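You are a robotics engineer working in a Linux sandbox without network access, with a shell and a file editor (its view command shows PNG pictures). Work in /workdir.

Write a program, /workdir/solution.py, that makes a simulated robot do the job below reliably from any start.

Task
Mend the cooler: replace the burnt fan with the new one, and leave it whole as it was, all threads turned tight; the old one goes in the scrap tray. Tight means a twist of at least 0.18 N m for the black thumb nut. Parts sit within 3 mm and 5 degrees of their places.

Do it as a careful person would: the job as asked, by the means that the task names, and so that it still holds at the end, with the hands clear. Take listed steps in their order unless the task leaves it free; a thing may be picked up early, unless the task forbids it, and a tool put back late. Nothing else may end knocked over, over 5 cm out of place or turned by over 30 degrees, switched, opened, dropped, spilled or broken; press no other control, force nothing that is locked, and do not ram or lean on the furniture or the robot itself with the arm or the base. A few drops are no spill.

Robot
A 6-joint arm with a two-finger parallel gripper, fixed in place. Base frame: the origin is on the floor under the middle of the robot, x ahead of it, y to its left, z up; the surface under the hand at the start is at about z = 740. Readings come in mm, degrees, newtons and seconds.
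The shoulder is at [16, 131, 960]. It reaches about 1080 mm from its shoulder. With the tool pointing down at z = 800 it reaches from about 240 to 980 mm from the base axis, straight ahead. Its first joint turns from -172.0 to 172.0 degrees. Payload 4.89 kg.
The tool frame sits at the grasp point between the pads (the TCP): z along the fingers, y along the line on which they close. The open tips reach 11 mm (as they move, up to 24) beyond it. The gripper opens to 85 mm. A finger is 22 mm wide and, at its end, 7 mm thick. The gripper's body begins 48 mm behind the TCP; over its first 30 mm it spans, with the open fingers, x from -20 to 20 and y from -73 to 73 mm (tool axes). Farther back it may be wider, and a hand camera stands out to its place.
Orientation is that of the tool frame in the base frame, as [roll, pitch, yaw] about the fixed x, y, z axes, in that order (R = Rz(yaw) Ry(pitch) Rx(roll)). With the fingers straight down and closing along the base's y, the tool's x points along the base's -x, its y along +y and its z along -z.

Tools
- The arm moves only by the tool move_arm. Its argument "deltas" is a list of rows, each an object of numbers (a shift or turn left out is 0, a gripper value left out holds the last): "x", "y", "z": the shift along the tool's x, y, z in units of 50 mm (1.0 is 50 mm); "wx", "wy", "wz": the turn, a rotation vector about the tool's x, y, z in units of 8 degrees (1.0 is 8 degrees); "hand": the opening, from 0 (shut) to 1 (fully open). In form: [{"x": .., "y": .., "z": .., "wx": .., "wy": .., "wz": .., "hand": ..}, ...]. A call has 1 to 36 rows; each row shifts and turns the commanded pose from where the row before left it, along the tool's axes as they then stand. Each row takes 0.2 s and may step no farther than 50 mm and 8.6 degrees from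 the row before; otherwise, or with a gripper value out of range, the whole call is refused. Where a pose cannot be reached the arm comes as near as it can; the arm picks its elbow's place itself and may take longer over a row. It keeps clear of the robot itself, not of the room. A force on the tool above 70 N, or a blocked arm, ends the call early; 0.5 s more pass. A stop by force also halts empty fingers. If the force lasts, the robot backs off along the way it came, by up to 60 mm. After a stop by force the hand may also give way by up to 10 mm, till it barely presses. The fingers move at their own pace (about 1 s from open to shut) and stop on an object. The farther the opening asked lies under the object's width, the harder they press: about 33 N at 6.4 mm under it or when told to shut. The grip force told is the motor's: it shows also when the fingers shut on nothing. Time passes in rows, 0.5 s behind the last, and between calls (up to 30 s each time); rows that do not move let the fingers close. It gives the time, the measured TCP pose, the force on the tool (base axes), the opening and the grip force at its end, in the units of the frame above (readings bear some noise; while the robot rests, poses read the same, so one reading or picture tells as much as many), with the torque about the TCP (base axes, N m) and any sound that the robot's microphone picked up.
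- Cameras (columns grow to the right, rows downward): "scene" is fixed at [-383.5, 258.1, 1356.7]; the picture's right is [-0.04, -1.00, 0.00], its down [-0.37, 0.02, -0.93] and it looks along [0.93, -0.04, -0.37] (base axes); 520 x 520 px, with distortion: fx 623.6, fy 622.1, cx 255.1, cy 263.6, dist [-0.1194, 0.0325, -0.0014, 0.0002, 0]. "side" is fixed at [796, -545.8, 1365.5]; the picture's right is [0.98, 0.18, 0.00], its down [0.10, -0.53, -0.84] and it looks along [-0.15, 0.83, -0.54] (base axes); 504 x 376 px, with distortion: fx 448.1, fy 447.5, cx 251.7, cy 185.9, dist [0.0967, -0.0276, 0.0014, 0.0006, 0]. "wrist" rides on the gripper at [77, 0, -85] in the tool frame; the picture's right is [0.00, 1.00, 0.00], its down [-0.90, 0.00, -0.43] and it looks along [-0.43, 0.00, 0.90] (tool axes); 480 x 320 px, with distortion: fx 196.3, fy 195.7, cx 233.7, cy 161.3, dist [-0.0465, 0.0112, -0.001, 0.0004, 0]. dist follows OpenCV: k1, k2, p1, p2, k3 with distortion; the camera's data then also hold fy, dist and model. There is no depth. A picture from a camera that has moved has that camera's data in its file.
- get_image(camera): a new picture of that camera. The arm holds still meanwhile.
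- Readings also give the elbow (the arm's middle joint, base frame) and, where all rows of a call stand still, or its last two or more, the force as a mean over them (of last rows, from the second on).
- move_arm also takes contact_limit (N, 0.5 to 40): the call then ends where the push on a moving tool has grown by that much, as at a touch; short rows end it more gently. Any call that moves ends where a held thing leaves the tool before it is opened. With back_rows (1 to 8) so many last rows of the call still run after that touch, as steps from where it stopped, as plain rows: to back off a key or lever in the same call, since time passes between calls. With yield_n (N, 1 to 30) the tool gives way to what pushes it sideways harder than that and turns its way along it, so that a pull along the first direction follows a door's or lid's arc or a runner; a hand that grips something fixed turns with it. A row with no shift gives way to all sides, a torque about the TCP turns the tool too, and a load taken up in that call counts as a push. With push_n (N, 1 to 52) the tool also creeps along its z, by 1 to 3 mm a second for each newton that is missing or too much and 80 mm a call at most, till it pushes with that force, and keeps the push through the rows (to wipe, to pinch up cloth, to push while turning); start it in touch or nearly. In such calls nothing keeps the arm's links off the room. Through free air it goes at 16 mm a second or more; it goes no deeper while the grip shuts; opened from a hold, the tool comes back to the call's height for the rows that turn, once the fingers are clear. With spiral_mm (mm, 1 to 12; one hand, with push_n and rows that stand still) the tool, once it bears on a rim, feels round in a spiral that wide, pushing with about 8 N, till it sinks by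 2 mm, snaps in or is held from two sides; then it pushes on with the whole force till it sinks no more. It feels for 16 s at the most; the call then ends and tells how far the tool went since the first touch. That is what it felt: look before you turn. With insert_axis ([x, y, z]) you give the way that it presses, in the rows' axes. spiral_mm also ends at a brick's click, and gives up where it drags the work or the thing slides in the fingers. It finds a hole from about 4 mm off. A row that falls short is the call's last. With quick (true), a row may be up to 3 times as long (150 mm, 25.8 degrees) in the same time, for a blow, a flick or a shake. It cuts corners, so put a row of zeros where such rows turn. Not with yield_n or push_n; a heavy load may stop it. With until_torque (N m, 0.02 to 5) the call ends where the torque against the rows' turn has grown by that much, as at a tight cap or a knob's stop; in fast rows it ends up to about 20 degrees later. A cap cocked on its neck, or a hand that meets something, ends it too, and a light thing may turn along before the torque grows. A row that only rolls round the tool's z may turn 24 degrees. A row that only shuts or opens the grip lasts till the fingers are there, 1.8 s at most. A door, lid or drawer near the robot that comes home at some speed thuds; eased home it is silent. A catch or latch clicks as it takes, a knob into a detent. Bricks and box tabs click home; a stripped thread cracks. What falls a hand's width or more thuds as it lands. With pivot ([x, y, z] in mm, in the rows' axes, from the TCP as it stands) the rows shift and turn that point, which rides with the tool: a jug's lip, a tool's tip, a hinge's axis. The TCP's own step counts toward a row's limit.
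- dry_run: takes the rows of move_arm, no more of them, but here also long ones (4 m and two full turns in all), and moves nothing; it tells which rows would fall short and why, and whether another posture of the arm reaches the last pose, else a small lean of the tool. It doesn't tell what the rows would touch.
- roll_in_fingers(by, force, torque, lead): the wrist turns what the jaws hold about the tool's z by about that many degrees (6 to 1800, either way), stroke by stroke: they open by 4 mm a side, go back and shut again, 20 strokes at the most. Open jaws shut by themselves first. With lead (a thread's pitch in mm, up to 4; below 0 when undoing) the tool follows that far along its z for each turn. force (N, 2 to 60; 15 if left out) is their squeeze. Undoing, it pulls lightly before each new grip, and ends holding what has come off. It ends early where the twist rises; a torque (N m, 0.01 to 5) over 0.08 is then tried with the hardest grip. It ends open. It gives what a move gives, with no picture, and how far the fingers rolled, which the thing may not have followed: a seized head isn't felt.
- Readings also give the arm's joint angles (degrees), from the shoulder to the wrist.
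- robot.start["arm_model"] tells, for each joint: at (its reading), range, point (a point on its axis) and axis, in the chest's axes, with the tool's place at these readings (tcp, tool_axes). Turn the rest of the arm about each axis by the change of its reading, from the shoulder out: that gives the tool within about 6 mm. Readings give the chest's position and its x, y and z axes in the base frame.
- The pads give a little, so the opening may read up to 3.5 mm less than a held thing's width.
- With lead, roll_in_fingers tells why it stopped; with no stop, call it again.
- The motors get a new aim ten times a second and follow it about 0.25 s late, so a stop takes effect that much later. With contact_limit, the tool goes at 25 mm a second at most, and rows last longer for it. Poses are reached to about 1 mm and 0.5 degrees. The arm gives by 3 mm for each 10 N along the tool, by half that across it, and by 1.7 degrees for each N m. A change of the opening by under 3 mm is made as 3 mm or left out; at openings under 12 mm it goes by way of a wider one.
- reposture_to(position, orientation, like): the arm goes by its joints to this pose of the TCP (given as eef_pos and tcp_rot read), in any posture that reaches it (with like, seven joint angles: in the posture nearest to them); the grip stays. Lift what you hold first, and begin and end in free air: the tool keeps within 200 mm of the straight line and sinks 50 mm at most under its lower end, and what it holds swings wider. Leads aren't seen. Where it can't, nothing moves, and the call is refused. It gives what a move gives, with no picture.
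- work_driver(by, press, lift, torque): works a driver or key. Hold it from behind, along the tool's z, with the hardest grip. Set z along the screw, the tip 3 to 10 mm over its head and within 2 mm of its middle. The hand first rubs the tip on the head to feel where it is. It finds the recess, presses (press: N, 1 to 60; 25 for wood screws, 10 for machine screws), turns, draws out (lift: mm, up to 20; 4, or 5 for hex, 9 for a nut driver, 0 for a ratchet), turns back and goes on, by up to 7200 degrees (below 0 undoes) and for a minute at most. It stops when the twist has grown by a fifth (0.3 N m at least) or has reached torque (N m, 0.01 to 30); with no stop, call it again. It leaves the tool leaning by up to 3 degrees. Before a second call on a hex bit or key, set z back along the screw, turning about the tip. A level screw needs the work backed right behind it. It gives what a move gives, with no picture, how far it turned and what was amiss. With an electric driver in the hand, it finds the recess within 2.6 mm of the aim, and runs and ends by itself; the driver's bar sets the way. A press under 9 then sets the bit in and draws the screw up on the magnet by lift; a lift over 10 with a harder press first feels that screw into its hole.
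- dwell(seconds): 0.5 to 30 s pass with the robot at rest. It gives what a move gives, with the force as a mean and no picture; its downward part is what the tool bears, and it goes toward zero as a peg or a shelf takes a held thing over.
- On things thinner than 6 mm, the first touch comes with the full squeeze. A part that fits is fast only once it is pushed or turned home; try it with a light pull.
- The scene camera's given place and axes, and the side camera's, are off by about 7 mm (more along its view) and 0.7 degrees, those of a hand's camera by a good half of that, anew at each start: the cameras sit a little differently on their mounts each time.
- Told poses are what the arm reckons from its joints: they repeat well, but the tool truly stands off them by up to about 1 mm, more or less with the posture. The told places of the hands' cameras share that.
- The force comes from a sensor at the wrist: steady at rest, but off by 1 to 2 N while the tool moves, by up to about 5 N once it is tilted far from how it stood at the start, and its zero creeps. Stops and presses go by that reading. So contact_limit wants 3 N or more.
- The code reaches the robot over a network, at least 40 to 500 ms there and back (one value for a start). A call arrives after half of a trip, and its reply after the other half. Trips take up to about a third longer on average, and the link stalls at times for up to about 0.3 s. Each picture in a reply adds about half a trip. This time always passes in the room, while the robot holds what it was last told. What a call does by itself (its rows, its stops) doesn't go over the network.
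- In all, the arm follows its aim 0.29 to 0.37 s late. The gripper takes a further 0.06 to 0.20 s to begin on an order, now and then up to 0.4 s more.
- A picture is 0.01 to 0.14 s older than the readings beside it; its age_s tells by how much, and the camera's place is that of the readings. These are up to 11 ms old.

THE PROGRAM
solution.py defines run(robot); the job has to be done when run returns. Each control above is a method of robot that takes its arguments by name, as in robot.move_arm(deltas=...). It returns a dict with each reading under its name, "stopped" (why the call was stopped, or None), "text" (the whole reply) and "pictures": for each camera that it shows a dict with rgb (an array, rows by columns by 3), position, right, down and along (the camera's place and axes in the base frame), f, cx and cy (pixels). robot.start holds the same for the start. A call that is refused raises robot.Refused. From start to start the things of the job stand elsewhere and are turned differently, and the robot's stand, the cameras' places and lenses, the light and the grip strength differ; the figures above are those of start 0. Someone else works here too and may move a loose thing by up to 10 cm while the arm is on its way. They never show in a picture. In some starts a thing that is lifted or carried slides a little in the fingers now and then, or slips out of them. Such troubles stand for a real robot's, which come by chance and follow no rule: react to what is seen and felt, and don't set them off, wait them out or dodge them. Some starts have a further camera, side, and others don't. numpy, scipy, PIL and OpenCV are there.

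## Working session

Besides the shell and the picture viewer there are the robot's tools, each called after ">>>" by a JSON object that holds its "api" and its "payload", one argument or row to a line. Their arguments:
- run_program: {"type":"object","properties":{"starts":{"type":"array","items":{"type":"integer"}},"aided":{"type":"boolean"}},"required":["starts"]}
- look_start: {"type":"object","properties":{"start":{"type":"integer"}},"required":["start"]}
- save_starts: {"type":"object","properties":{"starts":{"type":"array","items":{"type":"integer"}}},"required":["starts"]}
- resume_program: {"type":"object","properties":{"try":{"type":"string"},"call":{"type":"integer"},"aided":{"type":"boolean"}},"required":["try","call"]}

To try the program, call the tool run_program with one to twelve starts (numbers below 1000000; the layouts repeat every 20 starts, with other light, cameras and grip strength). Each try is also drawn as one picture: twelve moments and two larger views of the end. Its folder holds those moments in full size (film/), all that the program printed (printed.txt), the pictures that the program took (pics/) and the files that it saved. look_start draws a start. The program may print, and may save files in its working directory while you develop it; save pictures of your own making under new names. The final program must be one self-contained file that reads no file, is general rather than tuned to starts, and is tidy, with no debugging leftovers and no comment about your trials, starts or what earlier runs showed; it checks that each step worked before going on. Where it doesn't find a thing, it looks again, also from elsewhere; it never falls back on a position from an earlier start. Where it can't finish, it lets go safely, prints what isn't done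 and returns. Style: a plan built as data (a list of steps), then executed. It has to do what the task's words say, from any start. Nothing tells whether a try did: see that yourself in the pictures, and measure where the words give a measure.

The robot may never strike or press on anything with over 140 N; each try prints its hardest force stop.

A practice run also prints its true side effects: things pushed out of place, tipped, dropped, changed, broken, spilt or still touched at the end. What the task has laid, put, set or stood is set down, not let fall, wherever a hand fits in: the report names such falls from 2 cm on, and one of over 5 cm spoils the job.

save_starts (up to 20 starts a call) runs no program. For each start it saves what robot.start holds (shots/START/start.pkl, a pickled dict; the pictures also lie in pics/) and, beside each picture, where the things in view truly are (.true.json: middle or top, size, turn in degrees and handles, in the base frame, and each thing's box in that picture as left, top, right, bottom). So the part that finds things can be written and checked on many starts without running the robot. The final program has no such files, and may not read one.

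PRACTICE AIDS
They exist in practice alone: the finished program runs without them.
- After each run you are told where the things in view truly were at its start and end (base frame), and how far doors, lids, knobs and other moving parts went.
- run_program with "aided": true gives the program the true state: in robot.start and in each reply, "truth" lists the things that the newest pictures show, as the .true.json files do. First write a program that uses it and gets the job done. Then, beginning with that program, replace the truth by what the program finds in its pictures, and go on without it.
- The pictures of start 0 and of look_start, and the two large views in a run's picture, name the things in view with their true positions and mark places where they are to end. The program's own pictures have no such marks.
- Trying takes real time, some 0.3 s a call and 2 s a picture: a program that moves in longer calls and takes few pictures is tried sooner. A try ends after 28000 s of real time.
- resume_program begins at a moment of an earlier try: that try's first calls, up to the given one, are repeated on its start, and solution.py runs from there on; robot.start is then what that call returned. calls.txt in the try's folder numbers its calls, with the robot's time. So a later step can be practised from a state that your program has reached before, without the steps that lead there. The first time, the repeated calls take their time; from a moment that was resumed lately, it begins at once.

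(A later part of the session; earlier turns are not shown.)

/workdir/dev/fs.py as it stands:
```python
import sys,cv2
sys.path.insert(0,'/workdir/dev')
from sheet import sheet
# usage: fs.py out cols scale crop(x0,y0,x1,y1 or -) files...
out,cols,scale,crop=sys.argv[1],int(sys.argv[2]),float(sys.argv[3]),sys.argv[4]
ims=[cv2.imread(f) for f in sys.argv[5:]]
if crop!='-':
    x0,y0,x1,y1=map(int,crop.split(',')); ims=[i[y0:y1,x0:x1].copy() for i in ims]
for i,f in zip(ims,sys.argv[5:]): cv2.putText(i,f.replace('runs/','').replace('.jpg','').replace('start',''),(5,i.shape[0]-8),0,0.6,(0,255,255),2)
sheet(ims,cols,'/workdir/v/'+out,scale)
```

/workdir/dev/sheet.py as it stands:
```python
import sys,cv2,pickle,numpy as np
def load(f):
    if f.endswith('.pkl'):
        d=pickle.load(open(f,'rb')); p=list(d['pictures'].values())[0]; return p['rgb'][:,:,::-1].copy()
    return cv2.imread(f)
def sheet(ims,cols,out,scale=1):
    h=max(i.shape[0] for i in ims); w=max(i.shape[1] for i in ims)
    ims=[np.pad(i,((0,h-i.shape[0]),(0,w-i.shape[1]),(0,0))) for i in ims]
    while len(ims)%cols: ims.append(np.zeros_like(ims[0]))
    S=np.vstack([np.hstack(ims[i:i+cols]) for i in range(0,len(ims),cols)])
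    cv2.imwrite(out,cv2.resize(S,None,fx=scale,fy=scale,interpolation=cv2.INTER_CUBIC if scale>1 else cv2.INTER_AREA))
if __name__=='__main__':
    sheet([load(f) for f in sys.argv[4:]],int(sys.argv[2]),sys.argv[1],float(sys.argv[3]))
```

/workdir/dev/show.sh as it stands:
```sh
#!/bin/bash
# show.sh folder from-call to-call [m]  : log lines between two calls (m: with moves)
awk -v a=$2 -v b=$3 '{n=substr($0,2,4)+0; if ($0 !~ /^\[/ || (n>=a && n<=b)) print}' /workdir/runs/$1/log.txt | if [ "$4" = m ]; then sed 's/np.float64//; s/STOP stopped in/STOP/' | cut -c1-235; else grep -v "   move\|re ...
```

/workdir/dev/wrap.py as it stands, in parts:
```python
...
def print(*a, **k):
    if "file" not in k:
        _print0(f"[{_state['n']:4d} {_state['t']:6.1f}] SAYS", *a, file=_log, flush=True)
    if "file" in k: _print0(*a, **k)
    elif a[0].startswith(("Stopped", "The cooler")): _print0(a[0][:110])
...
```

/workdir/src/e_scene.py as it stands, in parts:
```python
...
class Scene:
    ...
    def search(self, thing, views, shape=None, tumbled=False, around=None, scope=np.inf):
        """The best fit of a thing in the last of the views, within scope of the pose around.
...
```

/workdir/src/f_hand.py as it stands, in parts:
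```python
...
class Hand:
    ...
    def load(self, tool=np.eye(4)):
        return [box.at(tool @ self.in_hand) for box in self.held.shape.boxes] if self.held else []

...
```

```bash
cd /workdir; python3 dev/fs.py a.png 2 0.7 - runs/016_start40/f022.jpg runs/016_start40/f023.jpg runs/016_start40/f024.jpg runs/016_start48/f017.jpg; grep "new fan" runs/016_start40/log.txt | head -3 | cut -c1-200; python3 - <<'E'
import pickle
for v in (9,19,20,21):
    d=pickle.load(open(f'/workdir/runs/016_start40/v{v:03d}.pkl','rb'))
    print(v,[(t['name'],t.get('centre'),t.get('yaw'),t.get('tilt')) for t in d['truth'] if 'fan' in t['name'] or 'tray' in t['name']])
E
```

```text
[  26   44.4] STEP find the new fan cpu 13 rss 200
[  26   44.4]   FIT f009 search:new fan v1 sup 0.96 fill 0.74 seen 0.96 (830.7,135.5,753.9 h-56.8 t0.0)  | truth fan [828.0, 138.0, 754.0] yaw 33.0 tilt 0 err [ 2.7 -2.5 -0.1]
[  26   44.4]   FIT f010 search:new fan v2 sup 0.96 fill 0.84 seen 1.00 (827.8,135.7,754.2 h33.2 t0.0)  | truth fan [828.0, 138.0, 754.0] yaw 33.0 tilt 0 err [-0.2 -2.3  0.2]
9 [('fan', [591.0, 300.0, 800.0], -45.0, 0), ('fan', [828.0, 138.0, 754.0], 33.0, 0), ('fan', [653.0, 238.0, 800.0], -45.0, 0), ('blue fan frame', [622.0, 268.0, 819.0], -45.0, 0), ('fan grille', [622.0, 268.0, 841.0], -45.0, 0), ('burnt fan', [622.0, 269.0, 800.0], -45.0, 0), ('scrap tray', None, -45.0, None)]
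19 [('fan', [591.0, 300.0, 800.0], -45.0, 0), ('fan', [828.0, 138.0, 754.0], 33.0, 0), ('fan', [653.0, 238.0, 800.0], -45.0, 0), ('blue fan frame', [530.0, 177.0, 745.0], -45.0, 0), ('fan grille', [401.0, 50.0, 744.0], -45.0, 0), ('burnt fan', [808.0, 77.0, 760.0], 152.0, 90), ('scrap tray', None, -45.0, None), ('scrap tray', [888.0, 32.0, 755.0], -45.0, 0)]
20 [('fan', [591.0, 300.0, 800.0], -45.0, 0), ('fan', [828.0, 138.0, 754.0], 33.0, 0), ('fan', [653.0, 238.0, 800.0], -45.0, 0), ('blue fan frame', [530.0, 177.0, 745.0], -45.0, 0), ('fan grille', [401.0, 50.0, 744.0], -45.0, 0), ('burnt fan', [808.0, 77.0, 760.0], 152.0, 90), ('scrap tray', None, -45.0, None), ('scrap tray', [888.0, 32.0, 755.0], -45.0, 0)]
21 [('fan', [591.0, 300.0, 800.0], -45.0, 0), ('fan', [828.0, 138.0, 754.0], 33.0, 0), ('fan', [653.0, 238.0, 800.0], -45.0, 0), ('blue fan frame', [530.0, 177.0, 745.0], -45.0, 0), ('fan grille', [401.0, 50.0, 744.0], -45.0, 0), ('burnt fan', [808.0, 77.0, 760.0], 152.0, 90), ('scrap tray', None, -45.0, None), ('scrap tray', [888.0, 32.0, 755.0], -45.0, 0)]
```

View /workdir/v/a.png

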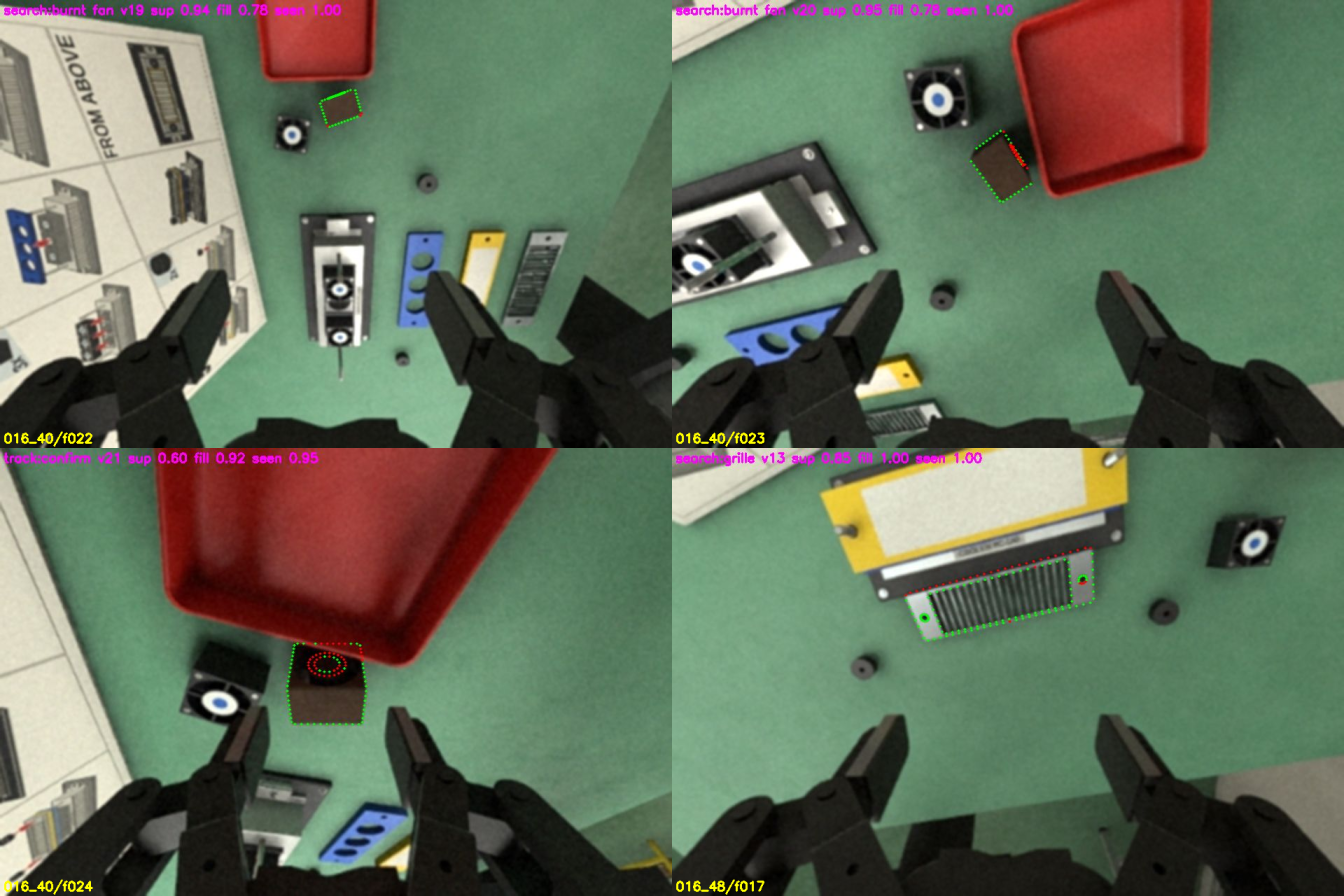

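```bash
cd /workdir; cat > /tmp/st.py <<'E'
import re,glob,numpy as np,collections
rows=collections.defaultdict(list)
for f in sorted(glob.glob('runs/01[0-6]_*/log.txt')):
    infind=False
    for l in open(f):
        if '> find ' in l: infind=True
        if 'STEP' in l or '> take' in l: infind=False
        m=re.search(r'search:([a-z ]+) v(\d+) sup (\S+) fill (\S+) seen (\S+) \((\S+) h\S+ t(\S+)\).*truth (.*?) \[.*err \[(.*)\]',l)
        if m and infind:
            e=np.linalg.norm([float(x) for x in m[9].split()])
            k=m[1].replace('left ','').replace('right ','')
            rows[k,e<10].append((float(m[3]),float(m[4]),float(m[5]),f[5:-8],m[2],m[7]))
for k,v in sorted(rows.items()):
    v.sort(key=lambda r:r[0]*r[1],reverse=not k[1])
    print(k,len(v)); print('   ',' '.join(f'{a:.2f}/{b:.2f}/{c:.1f}({d[1:3]}_{d[9:]}v{i})' for a,b,c,d,i,t in v[:12]))
E
python3 /tmp/st.py; sed -n 1,140p src/c_vision.py
```

```text
('burnt fan', np.False_) 3
    0.86/0.71/1.0(16_46v19) 0.51/0.35/1.0(16_54v22) 0.38/0.39/1.0(16_54v19)
('burnt fan', np.True_) 11
    0.98/0.42/1.0(16_54v20) 0.98/0.42/1.0(16_54v23) 0.75/0.56/1.0(16_46v20) 0.80/0.56/1.0(16_54v24) 0.95/0.49/1.0(16_54v21) 0.80/0.61/1.0(16_46v25) 0.59/0.91/1.0(16_44v21) 0.80/0.71/1.0(16_46v24) 0.79/0.73/1.0(16_44v20) 0.94/0.78/1.0(16_40v19) 0.95/0.78/1.0(16_40v20)
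('cassette', np.True_) 12
    0.86/1.00/1.0(16_44v57) 0.90/0.98/0.9(13_1v43) 0.91/1.00/1.0(13_19v44) 0.91/1.00/1.0(16_47v45) 0.92/1.00/1.0(16_44v56) 0.94/1.00/1.0(16_43v15) 0.96/1.00/0.9(13_1v42) 0.96/1.00/1.0(13_19v43) 0.97/1.00/1.0(16_44v16) 0.98/1.00/1.0(16_43v14) 0.99/1.00/1.0(16_44v15) 1.00/1.00/1.0(16_47v44)
('frame', np.True_) 26
    0.88/0.99/1.0(16_43v40) 0.89/0.99/1.0(16_43v45) 0.90/0.99/1.0(16_41v46) 0.91/0.99/1.0(16_41v41) 0.91/0.99/1.0(16_43v50) 0.92/0.98/1.0(16_47v17) 0.92/0.99/1.0(14_38v22) 0.93/0.99/1.0(16_54v42) 0.94/1.00/1.0(14_38v16) 0.94/1.00/1.0(14_38v17) 0.94/1.00/1.0(16_43v17) 1.00/0.97/1.0(16_41v37)
('grille', np.True_) 26
    0.75/1.00/1.0(16_48v24) 0.77/1.00/1.0(16_48v14) 0.77/1.00/1.0(16_48v23) 0.81/1.00/1.0(16_43v67) 0.83/1.00/1.0(16_48v25) 0.85/1.00/1.0(16_43v66) 0.85/1.00/1.0(16_48v13) 0.85/1.00/1.0(16_48v15) 0.85/1.00/1.0(16_48v16) 0.88/1.00/1.0(16_48v12) 0.90/1.00/1.0(16_46v65) 0.91/1.00/1.0(14_36v45)
('new fan', np.True_) 6
    0.67/0.81/1.0(16_44v35) 0.77/0.83/1.0(16_44v36) 0.76/0.90/1.0(16_44v29) 0.80/0.87/1.0(16_44v28) 0.83/0.85/1.0(16_46v43) 0.89/0.87/1.0(16_46v44)
('nut', np.False_) 39
    1.00/0.98/0.7(14_38v76) 0.84/1.00/0.8(16_54v65) 0.81/0.95/1.0(14_38v79) 0.75/0.95/1.0(16_54v94) 0.80/0.88/0.8(16_54v78) 0.70/1.00/1.0(14_28v17) 1.00/0.66/0.3(14_38v81) 0.65/1.00/1.0(14_28v13) 0.86/0.72/0.7(14_38v83) 0.65/0.95/0.8(16_54v79) 0.62/0.98/0.6(16_54v90) 0.65/0.93/1.0(16_54v91)
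('nut', np.True_) 21
    0.69/0.58/1.0(13_19v14) 0.86/0.53/1.0(14_28v16) 0.81/0.74/1.0(13_19v13) 0.76/0.91/0.7(16_54v85) 0.81/0.87/1.0(16_44v9) 0.87/0.84/1.0(16_41v8) 0.84/0.91/1.0(16_44v10) 0.91/0.84/1.0(16_54v95) 0.86/0.90/0.9(14_38v84) 0.88/0.89/1.0(16_41v9) 0.96/0.86/1.0(16_54v69) 0.88/0.94/1.0(16_54v82)
('tray', np.True_) 6
    0.56/0.95/1.0(13_10v21) 0.57/0.95/1.0(13_10v20) 0.93/0.90/1.0(14_29v21) 0.93/0.94/1.0(14_29v22) 0.93/0.96/1.0(14_27v21) 0.94/0.96/1.0(14_27v22)
# ---------------------------------------------------------------------------- pictures

MAT_RGB = np.float32([100, 140, 109])
EDGE_BINS = 8

Fit = namedtuple("Fit", "pose support fill seen")


class Mount:
    """How the hand camera sits on the tool: as told, and the calibrated correction to that."""

    def __init__(self, picture, tool):
        camera = frame(picture["position"])
        camera[:3, :3] = Rotation.from_matrix(np.transpose([picture["right"], picture["down"], picture["along"]])).as_matrix()
        self.told = inverse(tool) @ camera
        self.correction = frame()
        self.slack = 7.0        # how far off the camera may still be


class View:
    """An undistorted, white-balanced picture of the hand camera with its colour and edge maps."""

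    def __init__(self, picture, mount, tool, opening):
        self.mount, self.tool = mount, tool
        self.focal = np.array([picture["f"], picture.get("fy", picture["f"])])
        self.centre = np.array([picture["cx"], picture["cy"]])
        self.height, self.width = picture["rgb"].shape[:2]
        lens = np.array([[self.focal[0], 0, self.centre[0]], [0, self.focal[1], self.centre[1]], [0, 0, 1]])
        maps = cv2.initUndistortRectifyMap(lens, np.float64(picture.get("dist", np.zeros(5))), None, lens,
                                           (self.width, self.height), cv2.CV_32FC1)
        image = cv2.remap(np.float32(picture["rgb"]), *maps, cv2.INTER_CUBIC, borderMode=cv2.BORDER_REPLICATE)
        self.image = cv2.GaussianBlur(self._balance(image), (0, 0), 0.7)
        self.clear = ~self.cover([Box(self.tool @ box.pose, box.half + mount.slack) for box in finger_boxes(opening)], 2)
        self.clear[:2] = self.clear[-2:] = self.clear[:, :2] = self.clear[:, -2:] = False
        self.colours = self._classify()
        self.ridges = self._ridges()

    @staticmethod
    def _balance(image):
        pixels = image[::3, ::3].reshape(-1, 3)
        mat = pixels[(pixels[:, 1] > 1.15 * pixels[:, 0]) & (pixels[:, 1] > 1.08 * pixels[:, 2]) & (pixels[:, 1] > 45)]
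        if len(mat) < 300:
            return image
        return image * MAT_RGB / np.median(mat[mat[:, 1] >= np.percentile(mat[:, 1], 30)], 0)

    def _classify(self):
        r, g, b = cv2.split(self.image)
        level = (r + g + b) / 3
        scale, light = level + 18, level / MAT_RGB.mean()
        redness = (r - np.maximum(g, b)) / scale
        grey = 1 - ramp((np.maximum(np.maximum(r, g), b) - np.minimum(np.minimum(r, g), b)) / scale, 0.15, 0.25)
        maps = {"mat": ramp((g - np.maximum(r, b)) / scale, 0.08, 0.16) * ramp(light, 0.2, 0.35),
                "dark": np.maximum(grey * (1 - ramp(light, 0.7, 1.0)), 1 - ramp(light, 0.2, 0.35)),
                "metal": grey * ramp(light, 0.35, 0.55),
                "grey": grey,
                "white": grey * ramp(light, 0.8, 1.1),
                "blue": ramp((b - np.maximum(r, g)) / scale, 0.15, 0.35),
                "yellow": ramp((np.minimum(r, g) - b) / scale, 0.25, 0.45) * (1 - ramp(redness, 0.33, 0.43)),
                "red": ramp(redness, 0.6, 0.9)}
        maps["brown"] = ramp(redness, 0.08, 0.18) * (1 - maps["red"]) * (1 - maps["yellow"])
        maps["brass"] = np.clip(1 - maps["mat"] - maps["dark"] - maps["blue"] - maps["red"], 0, 1)
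        return np.float16([maps[name] for name in COLOURS])

    def gradients(self):
        return [cv2.Sobel(self.image, cv2.CV_32F, *order, scale=1 / 8) for order in ((1, 0), (0, 1))]

    def _ridges(self):
        """For each direction, how much more of an edge runs that way here than round about."""
        gx, gy = self.gradients()
        xx, xy, yy = (gx * gx).sum(2), (gx * gy).sum(2), (gy * gy).sum(2)
        ridges = []
        for angle in np.arange(EDGE_BINS) * np.pi / EDGE_BINS:
            c, s = float(np.cos(angle)), float(np.sin(angle))
            across = np.maximum(s * s * xx - 2 * s * c * xy + c * c * yy, 0)
            strength = np.tanh(np.sqrt(across) / 12) * (across / (xx + yy + 1e-3)) ** 2
            ridges.append((cv2.GaussianBlur(strength, (0, 0), 1) - cv2.blur(strength, (13, 13))) * self.clear)
        return np.float16(ridges)

    def camera(self):
        return self.tool @ self.mount.told @ self.mount.correction

    def pixels(self, local):
        """Picture positions of points given in the camera's frame."""
        return local[..., :2] / np.maximum(local[..., 2:], 5) * self.focal.astype(local.dtype) + self.centre.astype(local.dtype)

    def project(self, points):
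        return self.pixels(carry(inverse(self.camera()), points))

    def cells(self, pixels):
        """Row and column indices; what lies outside the picture falls on its blind border."""
        return (np.clip(pixels[..., 1] + 0.5, 0, self.height - 1).astype(int),
                np.clip(pixels[..., 0] + 0.5, 0, self.width - 1).astype(int))

    def at_height(self, pixels, z):
        """Where the rays through the pixels come down to height z."""
        camera = self.camera()
        rays = np.c_[(pixels - self.centre) / self.focal, np.ones(len(pixels))] @ camera[:3, :3].T
        return camera[:3, 3] + rays * ((z - camera[2, 3]) / np.minimum(rays[:, 2], -0.05))[:, None]

    def cover(self, boxes, margin):
        """The pixels that the boxes cover."""
        mask = np.zeros((self.height, self.width), np.uint8)
        for box in boxes:
            local = carry(inverse(self.camera()), box.skin(max(box.half)))
            outline = self.pixels(local[local[:, 2] > 10])
            if len(outline) > 2:
                cv2.fillConvexPoly(mask, cv2.convexHull(np.int32(np.round(outline))), 1)
        return cv2.dilate(mask, np.ones((2 * margin + 1, 2 * margin + 1), np.uint8)) > 0

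    def surroundings(self, box, screens):
        """The shares of the pixels round the box that show the mat, and the mat or one of the screens."""
        ring = self.cover([box], 6) & ~self.cover([box], 1) & self.clear
        mat = np.float32(self.colours[MAT][ring])
        return np.sum([mat, np.maximum(mat, self.cover(screens, 4)[ring])], 1) / max(len(mat), 1)

    def bench(self):
        """The pixels within the outline of the mat."""
        mat = cv2.morphologyEx(np.uint8(self.colours[MAT] > 0.5), cv2.MORPH_OPEN, np.ones((5, 5), np.uint8))
        mask = np.zeros_like(mat)
        mat[self.image.mean(2) < 0.55 * MAT_RGB.mean()] = 0
        if mat.any():
            cv2.fillConvexPoly(mask, cv2.convexHull(cv2.findNonZero(mat)), 1)
        return mask > 0


# ---------------------------------------------------------------------------- fitting models to pictures

class Evidence:
    """Rates poses of a shape by its colours and edges, and by the mat around it, in some views.

    A colour says nothing behind a screen, or where one of the known things shows the same colour.
    """
    ALIKE = ({"dark", "metal", "grey", "white"}, {"brown", "dark"})

    def __init__(self, shape, views, known=(), screens=(), bench_only=False):
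        self.views, self.spacing = views, shape.spacing
        self.patches = self._thin(shape.patches, 6, 220)
        self.edges = self._thin(shape.edges, 12, 260)
        self.votes = []
        for view in views:
```

```bash
cd /workdir; sed -n 140,330p src/c_vision.py
```

```text
        for view in views:
            votes = (2 * view.colours - 1) * (view.clear & ~view.cover(screens, 0))
            off_bench = ~view.bench() if bench_only else False
            for colour in np.unique(self.patches[:, 7]).astype(int):
                alike = {COLOURS[colour]}.union(*(group for group in self.ALIKE if COLOURS[colour] in group))
                boxes = [box for thing in known for box, shown in zip(thing.boxes(), thing.shape.colours) if shown in alike]
                mute = view.cover(boxes, 2) | off_bench
                votes[colour][mute] = np.minimum(votes[colour][mute], 0)
            self.votes.append(votes)

    @staticmethod
    def _thin(rows, weight_column, count):
        kept = np.float32(rows[np.random.default_rng(0).permutation(len(rows))[:count]])
        kept[:, weight_column] *= len(rows) / len(kept)
        return kept

    def __call__(self, poses):
        return np.concatenate([self._rate(poses[i:i + 300]) for i in range(0, len(poses), 300)])

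    def _rate(self, poses):
        patches, edges, total = self.patches, self.edges, np.zeros(len(poses))
        outward = 0.6 * self.spacing * (edges[:, 6:9] + edges[:, 9:12])
        for view, votes in zip(self.views, self.votes):
            local = np.float32(inverse(view.camera()) @ poses)
            axes, origins = local[:, :3, :3].transpose(0, 2, 1), local[:, None, :3, 3]
            eyes = -np.einsum("hij,hj->hi", axes, origins[:, 0])

            def facing(rows, column):
                normals = rows[:, column:column + 3]
                return eyes @ normals.T - (rows[:, :3] * normals).sum(1)

            points = patches[:, :3] @ axes + origins
            area = patches[:, 6] * np.maximum(facing(patches, 3), 0) / np.linalg.norm(points, axis=2)
            total += (area * votes[(patches[:, 7].astype(int), *view.cells(view.pixels(points)))]).sum(1)

            points = edges[:, :3] @ axes + origins
            pixels = view.pixels(points)
            run = view.pixels(points + edges[:, 3:6] @ axes) - pixels
            direction = np.round(np.arctan2(run[..., 1], run[..., 0]) * EDGE_BINS / np.pi).astype(int) % EDGE_BINS
            faces = facing(edges, 6) > 0, facing(edges, 9) > 0
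            ridge = edge_shows(*faces, edges) * view.ridges[(direction, *view.cells(pixels))]
            outside, inside = (votes[MAT][view.cells(view.pixels(points + side * outward @ axes))] for side in (1, -1))
            contrast = (faces[0] ^ faces[1]) * np.maximum(outside, 0) * np.maximum(-inside, 0)
            total += self.spacing * (2.0 * ridge + 1.5 * contrast) @ edges[:, 12]
        return total

    def seeds(self, turns, levels, may_lie, rng):
        """Poses, so turned and with their origins at those levels, that put a patch on a pixel of its colour.

        Every blob of that colour gets the same share of them, however large it is.
        """
        view, colours = self.views[-1], self.patches[:, 7].astype(int)
        colour = np.bincount(colours, self.patches[:, 6]).argmax()
        pixels = np.stack(np.meshgrid(np.arange(view.width), np.arange(view.height)), -1).reshape(-1, 2)
        allowed = may_lie(view.at_height(pixels, levels.mean())).reshape(view.height, view.width) & view.clear
        _, blobs = cv2.connectedComponents(np.uint8(allowed & (self.votes[-1][colour] > 0.3)))
        muted = allowed & (self.votes[-1][colour] == 0)
        weights = ((blobs > 0) / np.maximum(np.bincount(blobs.ravel()), 120)[blobs] + muted / (muted.sum() + 120) + 1e-12).ravel()
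        pixels = rng.choice(pixels, len(turns), p=weights / weights.sum())
        patches = np.einsum("hij,hj->hi", turns[:, :3, :3], rng.choice(self.patches[colours == colour, :3], len(turns)))
        return frame(view.at_height(pixels, levels + patches[:, 2]) - patches) @ turns


def edge_shows(first_face, second_face, edges):
    return (first_face ^ second_face) | (first_face & second_face & (edges[:, 13] > 0))


def evolve(evidence, seeds, spread, rng, families=6, rounds=8):
    """Improves the best distinct seeds by random steps of shrinking spread; best first."""
    parents = []
    for seed in seeds[np.argsort(-evidence(seeds))[:200]]:
        if len(parents) < families and all(distance(seed, other) > 2 * np.abs(spread[:, :3]).max()
                                           or angle_between(seed, other) > 25 for other in parents):
            parents.append(seed)
    parents = np.array(parents)
    for scale in np.geomspace(1, 0.12, rounds):
        steps = rng.normal(size=(len(parents), 90, len(spread))) * rng.uniform(0.3, 1, (len(parents), 90, 1))
        steps[:, 0] = 0
        children = nudged(parents[:, None], scale * steps @ spread)
        scores = evidence(children.reshape(-1, 4, 4)).reshape(len(parents), -1)
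        parents = children[np.arange(len(parents)), scores.argmax(1)]
    return parents[np.argsort(-scores.max(1))]


Match = namedtuple("Match", "view points normals targets found")


def match_edges(view, gradients, shape, pose, reach, screens=()):
    """For each visible edge sample, the nearest clear edge of the picture within reach pixels."""
    eye = view.camera()[:3, 3]
    edges = shape.exposed(pose, view).edges
    sight = carry(inverse(pose), eye) - edges[:, :3]
    edges = edges[edge_shows((sight * edges[:, 6:9]).sum(1) > 0, (sight * edges[:, 9:12]).sum(1) > 0, edges)]
    points = carry(pose, edges[:, :3])
    pixels = view.project(points)
    run = view.project(points + edges[:, 3:6] @ pose[:3, :3].T) - pixels
    lengths = np.linalg.norm(run, axis=1)
    visible = view.clear[view.cells(pixels)] & (lengths > 0.35 * np.median(lengths))
    for box in screens:
        visible &= ~box.hides(points, eye)
    if not visible.any():
        return Match(view, np.zeros((0, 3)), np.zeros((0, 2)), np.zeros(0), np.zeros(0, bool))
    pixels, normals = pixels[visible], unit(run[visible, ::-1] * (1, -1))
    offsets = np.arange(-reach - 0.5, reach + 0.51, 0.5)
    probes = np.float32(pixels[:, None] + offsets[:, None] * normals[:, None])
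    gx, gy = (cv2.remap(image, probes, None, cv2.INTER_CUBIC) for image in gradients)
    across = np.linalg.norm(gx * normals[:, None, :1] + gy * normals[:, None, 1:], axis=2)
    along = np.linalg.norm(gx * normals[:, None, 1:] - gy * normals[:, None, :1], axis=2)
    before, here, after = across[:, :-2], across[:, 1:-1], across[:, 2:]
    peaks = (here >= before) & (here > after) & (here > 2.5) & (here > 1.5 * along[:, 1:-1])
    merit = peaks * np.sqrt(np.minimum(here, 40)) * np.exp(-0.5 * (offsets[1:-1] / (0.7 * reach)) ** 2)
    best = np.arange(len(pixels)), merit.argmax(1)
    fine = 0.25 * (before[best] - after[best]) / np.minimum(before[best] - 2 * here[best] + after[best], -1e-6)
    targets = (pixels * normals).sum(1) + offsets[1:-1][best[1]] + np.clip(fine, -0.25, 0.25)
    return Match(view, edges[visible, :3], normals, targets, merit[best] > 0)


def misfits(matches, pose):
    """Pixel distances of the matched edges from the model's."""
    return np.concatenate([np.where(match.found, (match.view.project(carry(pose, match.points)) * match.normals).sum(1)
                                    - match.targets, 99) for match in matches])


def solve(errors, values, tolerance):
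    """Robust least squares for values that are expected to be about 1 in size."""
    now, identity = errors(values), np.eye(len(values))
    slopes = np.transpose([(errors(values + step) - now) / 0.01 for step in 0.01 * identity])
    for _ in range(6):
        weights = (np.abs(now) < 50) / (1 + (now / tolerance) ** 2) ** 2
        values = values - np.linalg.solve(slopes.T @ (slopes * weights[:, None]) + identity,
                                          slopes.T @ (weights * now) + values)
        now = errors(values)
    return values


def refine(shape, guess, views, spread, screens=(), reaches=(3, 2, 1.5)):
    """Snaps the model's edges to those of the pictures, and tells how well it then fits."""
    gradients = [view.gradients() for view in views]
    pose, values = guess, np.zeros(len(spread))
    for reach in reaches:
        matches = [match_edges(view, slopes, shape, pose, reach, screens) for view, slopes in zip(views, gradients)]
        values = solve(lambda steps: misfits(matches, nudged(guess, steps @ spread)), values, reach / 2)
        pose = nudged(guess, values @ spread)
    errors = np.abs(misfits(matches, pose))
    support = float(np.mean(errors < 0.8)) if len(errors) > 10 else 0.0
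    return Fit(pose, support, *colour_fill(shape, pose, views, screens))


def track(shape, guess, views, spread, rng, screens=()):
    """Fits a shape that lies within about spread of the guess."""
    evidence = Evidence(shape.exposed(guess, views[-1]), views, screens=screens)
    seeds = nudged(guess, np.vstack([np.zeros(len(spread)), rng.normal(size=(500, len(spread)))]) @ spread)
    return refine(shape, evolve(evidence, seeds, spread / 2, rng, families=3)[0], views, spread, screens)


def colour_fill(shape, pose, views, screens=()):
    """The share of the visible surface that has its colour, and the best share in view."""
    right = total = seen = 0.0
    for view in views:
        eye, patches = view.camera()[:3, 3], shape.exposed(pose, view).patches
        points, normals = carry(pose, patches[:, :3]), patches[:, 3:6] @ pose[:3, :3].T
        area = patches[:, 6] * np.maximum((unit(eye - points) * normals).sum(1), 0)
        cells = view.cells(view.project(points))
        visible = view.clear[cells]
        for box in screens:
            visible &= ~box.hides(points, eye)
        right += (area * visible * view.colours[(patches[:, 7].astype(int), *cells)]).sum()
        total += (area * visible).sum()
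        seen = max(seen, (area * visible).sum() / area.sum())
    return float(right / max(total, 1e-6)), float(seen)


def calibrate(shape, guess, views, rng):
    """Fits the camera's mount and the shape's place on the bench to views from all round."""
    mount, gradients = views[0].mount, [view.gradients() for view in views]
    poses = [track(shape, guess, [view], freedom((6, 6, 5), (0.3, 0.3, 1)), rng).pose for view in views]

    def errors(steps):
        mount.correction = frame(3 * steps[:3], 0.25 * steps[3:6])
        return misfits(matches, nudged(guess, steps[6:] @ flat(20, 5)))

    values = np.zeros(9)
    for tolerances in ((40, 4, 1.5), (1,), (0.6,)):
        matches = [match_edges(view, slopes, shape, pose, 2) for view, slopes, pose in zip(views, gradients, poses)]
        for tolerance in tolerances:
            values = solve(errors, values, tolerance)
        poses = [nudged(guess, values[6:] @ flat(20, 5))] * len(views)
    mount.slack = 0.5
    return refine(shape, poses[0], views, flat(2, 1), reaches=(1.5,))
```

```bash
cd /workdir; dev/show.sh 016_start54 213 250 | grep FIT | cut -c1-200; dev/show.sh 016_start46 205 260 | grep "FIT\|SAYS" | cut -c1-200; python3 dev/fs.py a.png 3 0.46 - $(grep "FIT.*v\(20\|21\|24\|25\) " runs/016_start54/log.txt | awk '{print "runs/016_start54/"$5".jpg"}' | head -4) $(grep "FIT.*v\(20\|24\) " runs/016_start46/log.txt | awk '{print "runs/016_start46/"$5".jpg"}' | head -2)
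```

```text
[ 217  381.2]   FIT f022 search:burnt fan v19 sup 0.38 fill 0.39 seen 0.97 (681.7,-348.8,806.3 h-90.7 t1.8)  | truth fan [680.0, -306.0, 800.0] yaw -90.0 tilt 0 err [  1.7 -42.8   6.3]
[ 220  399.4]   FIT f023 search:burnt fan v20 sup 0.98 fill 0.42 seen 1.00 (507.4,-221.2,753.9 h9.4 t180.0)  | truth burnt fan [508.0, -222.0, 754.0] yaw -171.0 tilt 180 err [-0.6  0.8 -0.1]
[ 223  412.7]   FIT f024 search:burnt fan v21 sup 0.95 fill 0.49 seen 1.00 (507.8,-221.4,753.4 h98.6 t180.0)  | truth burnt fan [508.0, -222.0, 754.0] yaw -171.0 tilt 180 err [-0.2  0.6 -0.6]
[ 226  435.1]   FIT f025 search:burnt fan v22 sup 0.51 fill 0.35 seen 1.00 (677.0,-345.7,802.0 h-89.8 t2.3)  | truth fan [680.0, -306.0, 800.0] yaw -90.0 tilt 0 err [ -3.  -39.7   2. ]
[ 229  448.5]   FIT f026 search:burnt fan v23 sup 0.98 fill 0.42 seen 1.00 (506.9,-221.0,753.5 h-81.1 t180.0)  | truth burnt fan [508.0, -222.0, 754.0] yaw -171.0 tilt 180 err [-1.1  1.  -0.5]
[ 232  465.9]   FIT f027 search:burnt fan v24 sup 0.80 fill 0.56 seen 1.00 (507.4,-221.6,753.3 h-171.3 t0.0)  | truth burnt fan [508.0, -222.0, 754.0] yaw -171.0 tilt 180 err [-0.6  0.4 -0.7]
[ 235  487.1]   FIT f028 track:confirm v25 sup 0.63 fill 0.80 seen 1.00 (507.6,-220.8,753.8 h-81.4 t0.0)  | truth burnt fan [508.0, -222.0, 754.0] yaw -171.0 tilt 180 err [-0.4  1.2 -0.2]
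[ 238  491.2]   FIT f029 track:confirm v26 sup 0.56 fill 0.80 seen 1.00 (507.8,-221.5,753.8 h-81.5 t0.0)  | truth burnt fan [508.0, -222.0, 754.0] yaw -171.0 tilt 180 err [-0.2  0.5 -0.2]
[ 247  504.8]   FIT f030 track:confirm v27 sup 0.85 fill 0.98 seen 0.45 (701.5,-704.5,754.8 h-179.9 t0.0)  | truth scrap tray [700.0, -705.0, 755.0] yaw -90.0 tilt 0 err [ 1.5  0.5 -0.2]
[ 250  507.3]   FIT f031 track:confirm v28 sup 0.86 fill 1.00 seen 0.43 (701.3,-704.6,754.8 h-179.9 t0.0)  | truth scrap tray [700.0, -705.0, 755.0] yaw -90.0 tilt 0 err [ 1.3  0.4 -0.2]
[ 207  409.2] SAYS put the burnt fan in the scrap tray: the burnt fan slipped from the fingers
[ 211  414.7]   FIT f022 search:burnt fan v19 sup 0.86 fill 0.71 seen 1.00 (776.3,-304.4,841.6 h117.6 t85.0)  | truth burnt fan [780.0, -300.0, 800.0] yaw -90.0 tilt 0 err [-3.7 -4.4 41.6]
[ 214  434.3]   FIT f023 search:burnt fan v20 sup 0.75 fill 0.56 seen 1.00 (779.5,-299.7,801.3 h-90.1 t3.4)  | truth burnt fan [780.0, -300.0, 800.0] yaw -90.0 tilt 0 err [-0.5  0.3  1.3]
[ 217  457.5]   FIT f024 track:confirm v21 sup 0.81 fill 0.79 seen 0.88 (780.5,-298.3,803.9 h-90.6 t2.4)  | truth burnt fan [780.0, -300.0, 800.0] yaw -90.0 tilt 0 err [0.5 1.7 3.9]
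[ 220  460.4]   FIT f025 track:confirm v22 sup 0.81 fill 0.75 seen 0.87 (780.3,-298.1,804.1 h-90.6 t2.6)  | truth burnt fan [780.0, -300.0, 800.0] yaw -90.0 tilt 0 err [0.3 1.9 4.1]
[ 223  464.9]   FIT f026 track:confirm v23 sup 0.83 fill 0.89 seen 0.76 (780.4,-300.6,800.6 h-90.3 t1.5)  | truth burnt fan [780.0, -300.0, 800.0] yaw -90.0 tilt 0 err [ 0.4 -0.6  0.6]
[ 228  477.0] SAYS INJECT burnt fan (796.4,-537.4,843.9 h88.5 t11.3)
[ 231  481.2] SAYS put the burnt fan in the scrap tray: the burnt fan slipped from the fingers
[ 235  486.7]   FIT f027 search:burnt fan v24 sup 0.80 fill 0.71 seen 1.00 (800.7,-529.5,754.5 h9.9 t180.0)  | truth burnt fan [801.0, -529.0, 754.0] yaw -80.0 tilt 0 err [-0.3 -0.5  0.5]
[ 238  500.9]   FIT f028 search:burnt fan v25 sup 0.80 fill 0.61 seen 1.00 (800.6,-529.2,754.8 h-170.2 t0.0)  | truth burnt fan [801.0, -529.0, 754.0] yaw -80.0 tilt 0 err [-0.4 -0.2  0.8]
[ 241  520.9]   FIT f029 track:confirm v26 sup 0.88 fill 0.81 seen 1.00 (800.5,-529.3,754.8 h100.2 t0.0)  | truth burnt fan [801.0, -529.0, 754.0] yaw -80.0 tilt 0 err [-0.5 -0.3  0.8]
[ 244  525.5]   FIT f030 track:confirm v27 sup 0.85 fill 0.74 seen 1.00 (800.3,-529.3,754.8 h100.1 t0.0)  | truth burnt fan [801.0, -529.0, 754.0] yaw -80.0 tilt 0 err [-0.7 -0.3  0.8]
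[ 252  536.4]   FIT f031 track:confirm v28 sup 0.95 fill 0.93 seen 0.70 (801.0,-656.1,755.8 h-180.0 t0.0)  | truth scrap tray [800.0, -655.0, 755.0] yaw -90.0 tilt 0 err [ 1.  -1.1  0.8]
[ 255  539.4]   FIT f032 track:confirm v29 sup 0.95 fill 0.93 seen 0.70 (801.0,-656.2,755.8 h-179.9 t0.0)  | truth scrap tray [800.0, -655.0, 755.0] yaw -90.0 tilt 0 err [ 1.  -1.2  0.8]
[ 257  541.2]   FIT f033 track:check_hold v30 sup 0.86 fill 0.91 seen 0.84 (774.9,-656.3,806.7 h0.1 t7.6)  | truth burnt fan [776.0, -656.0, 807.0] yaw -90.0 tilt 8 err [-1.1 -0.3 -0.3]
```

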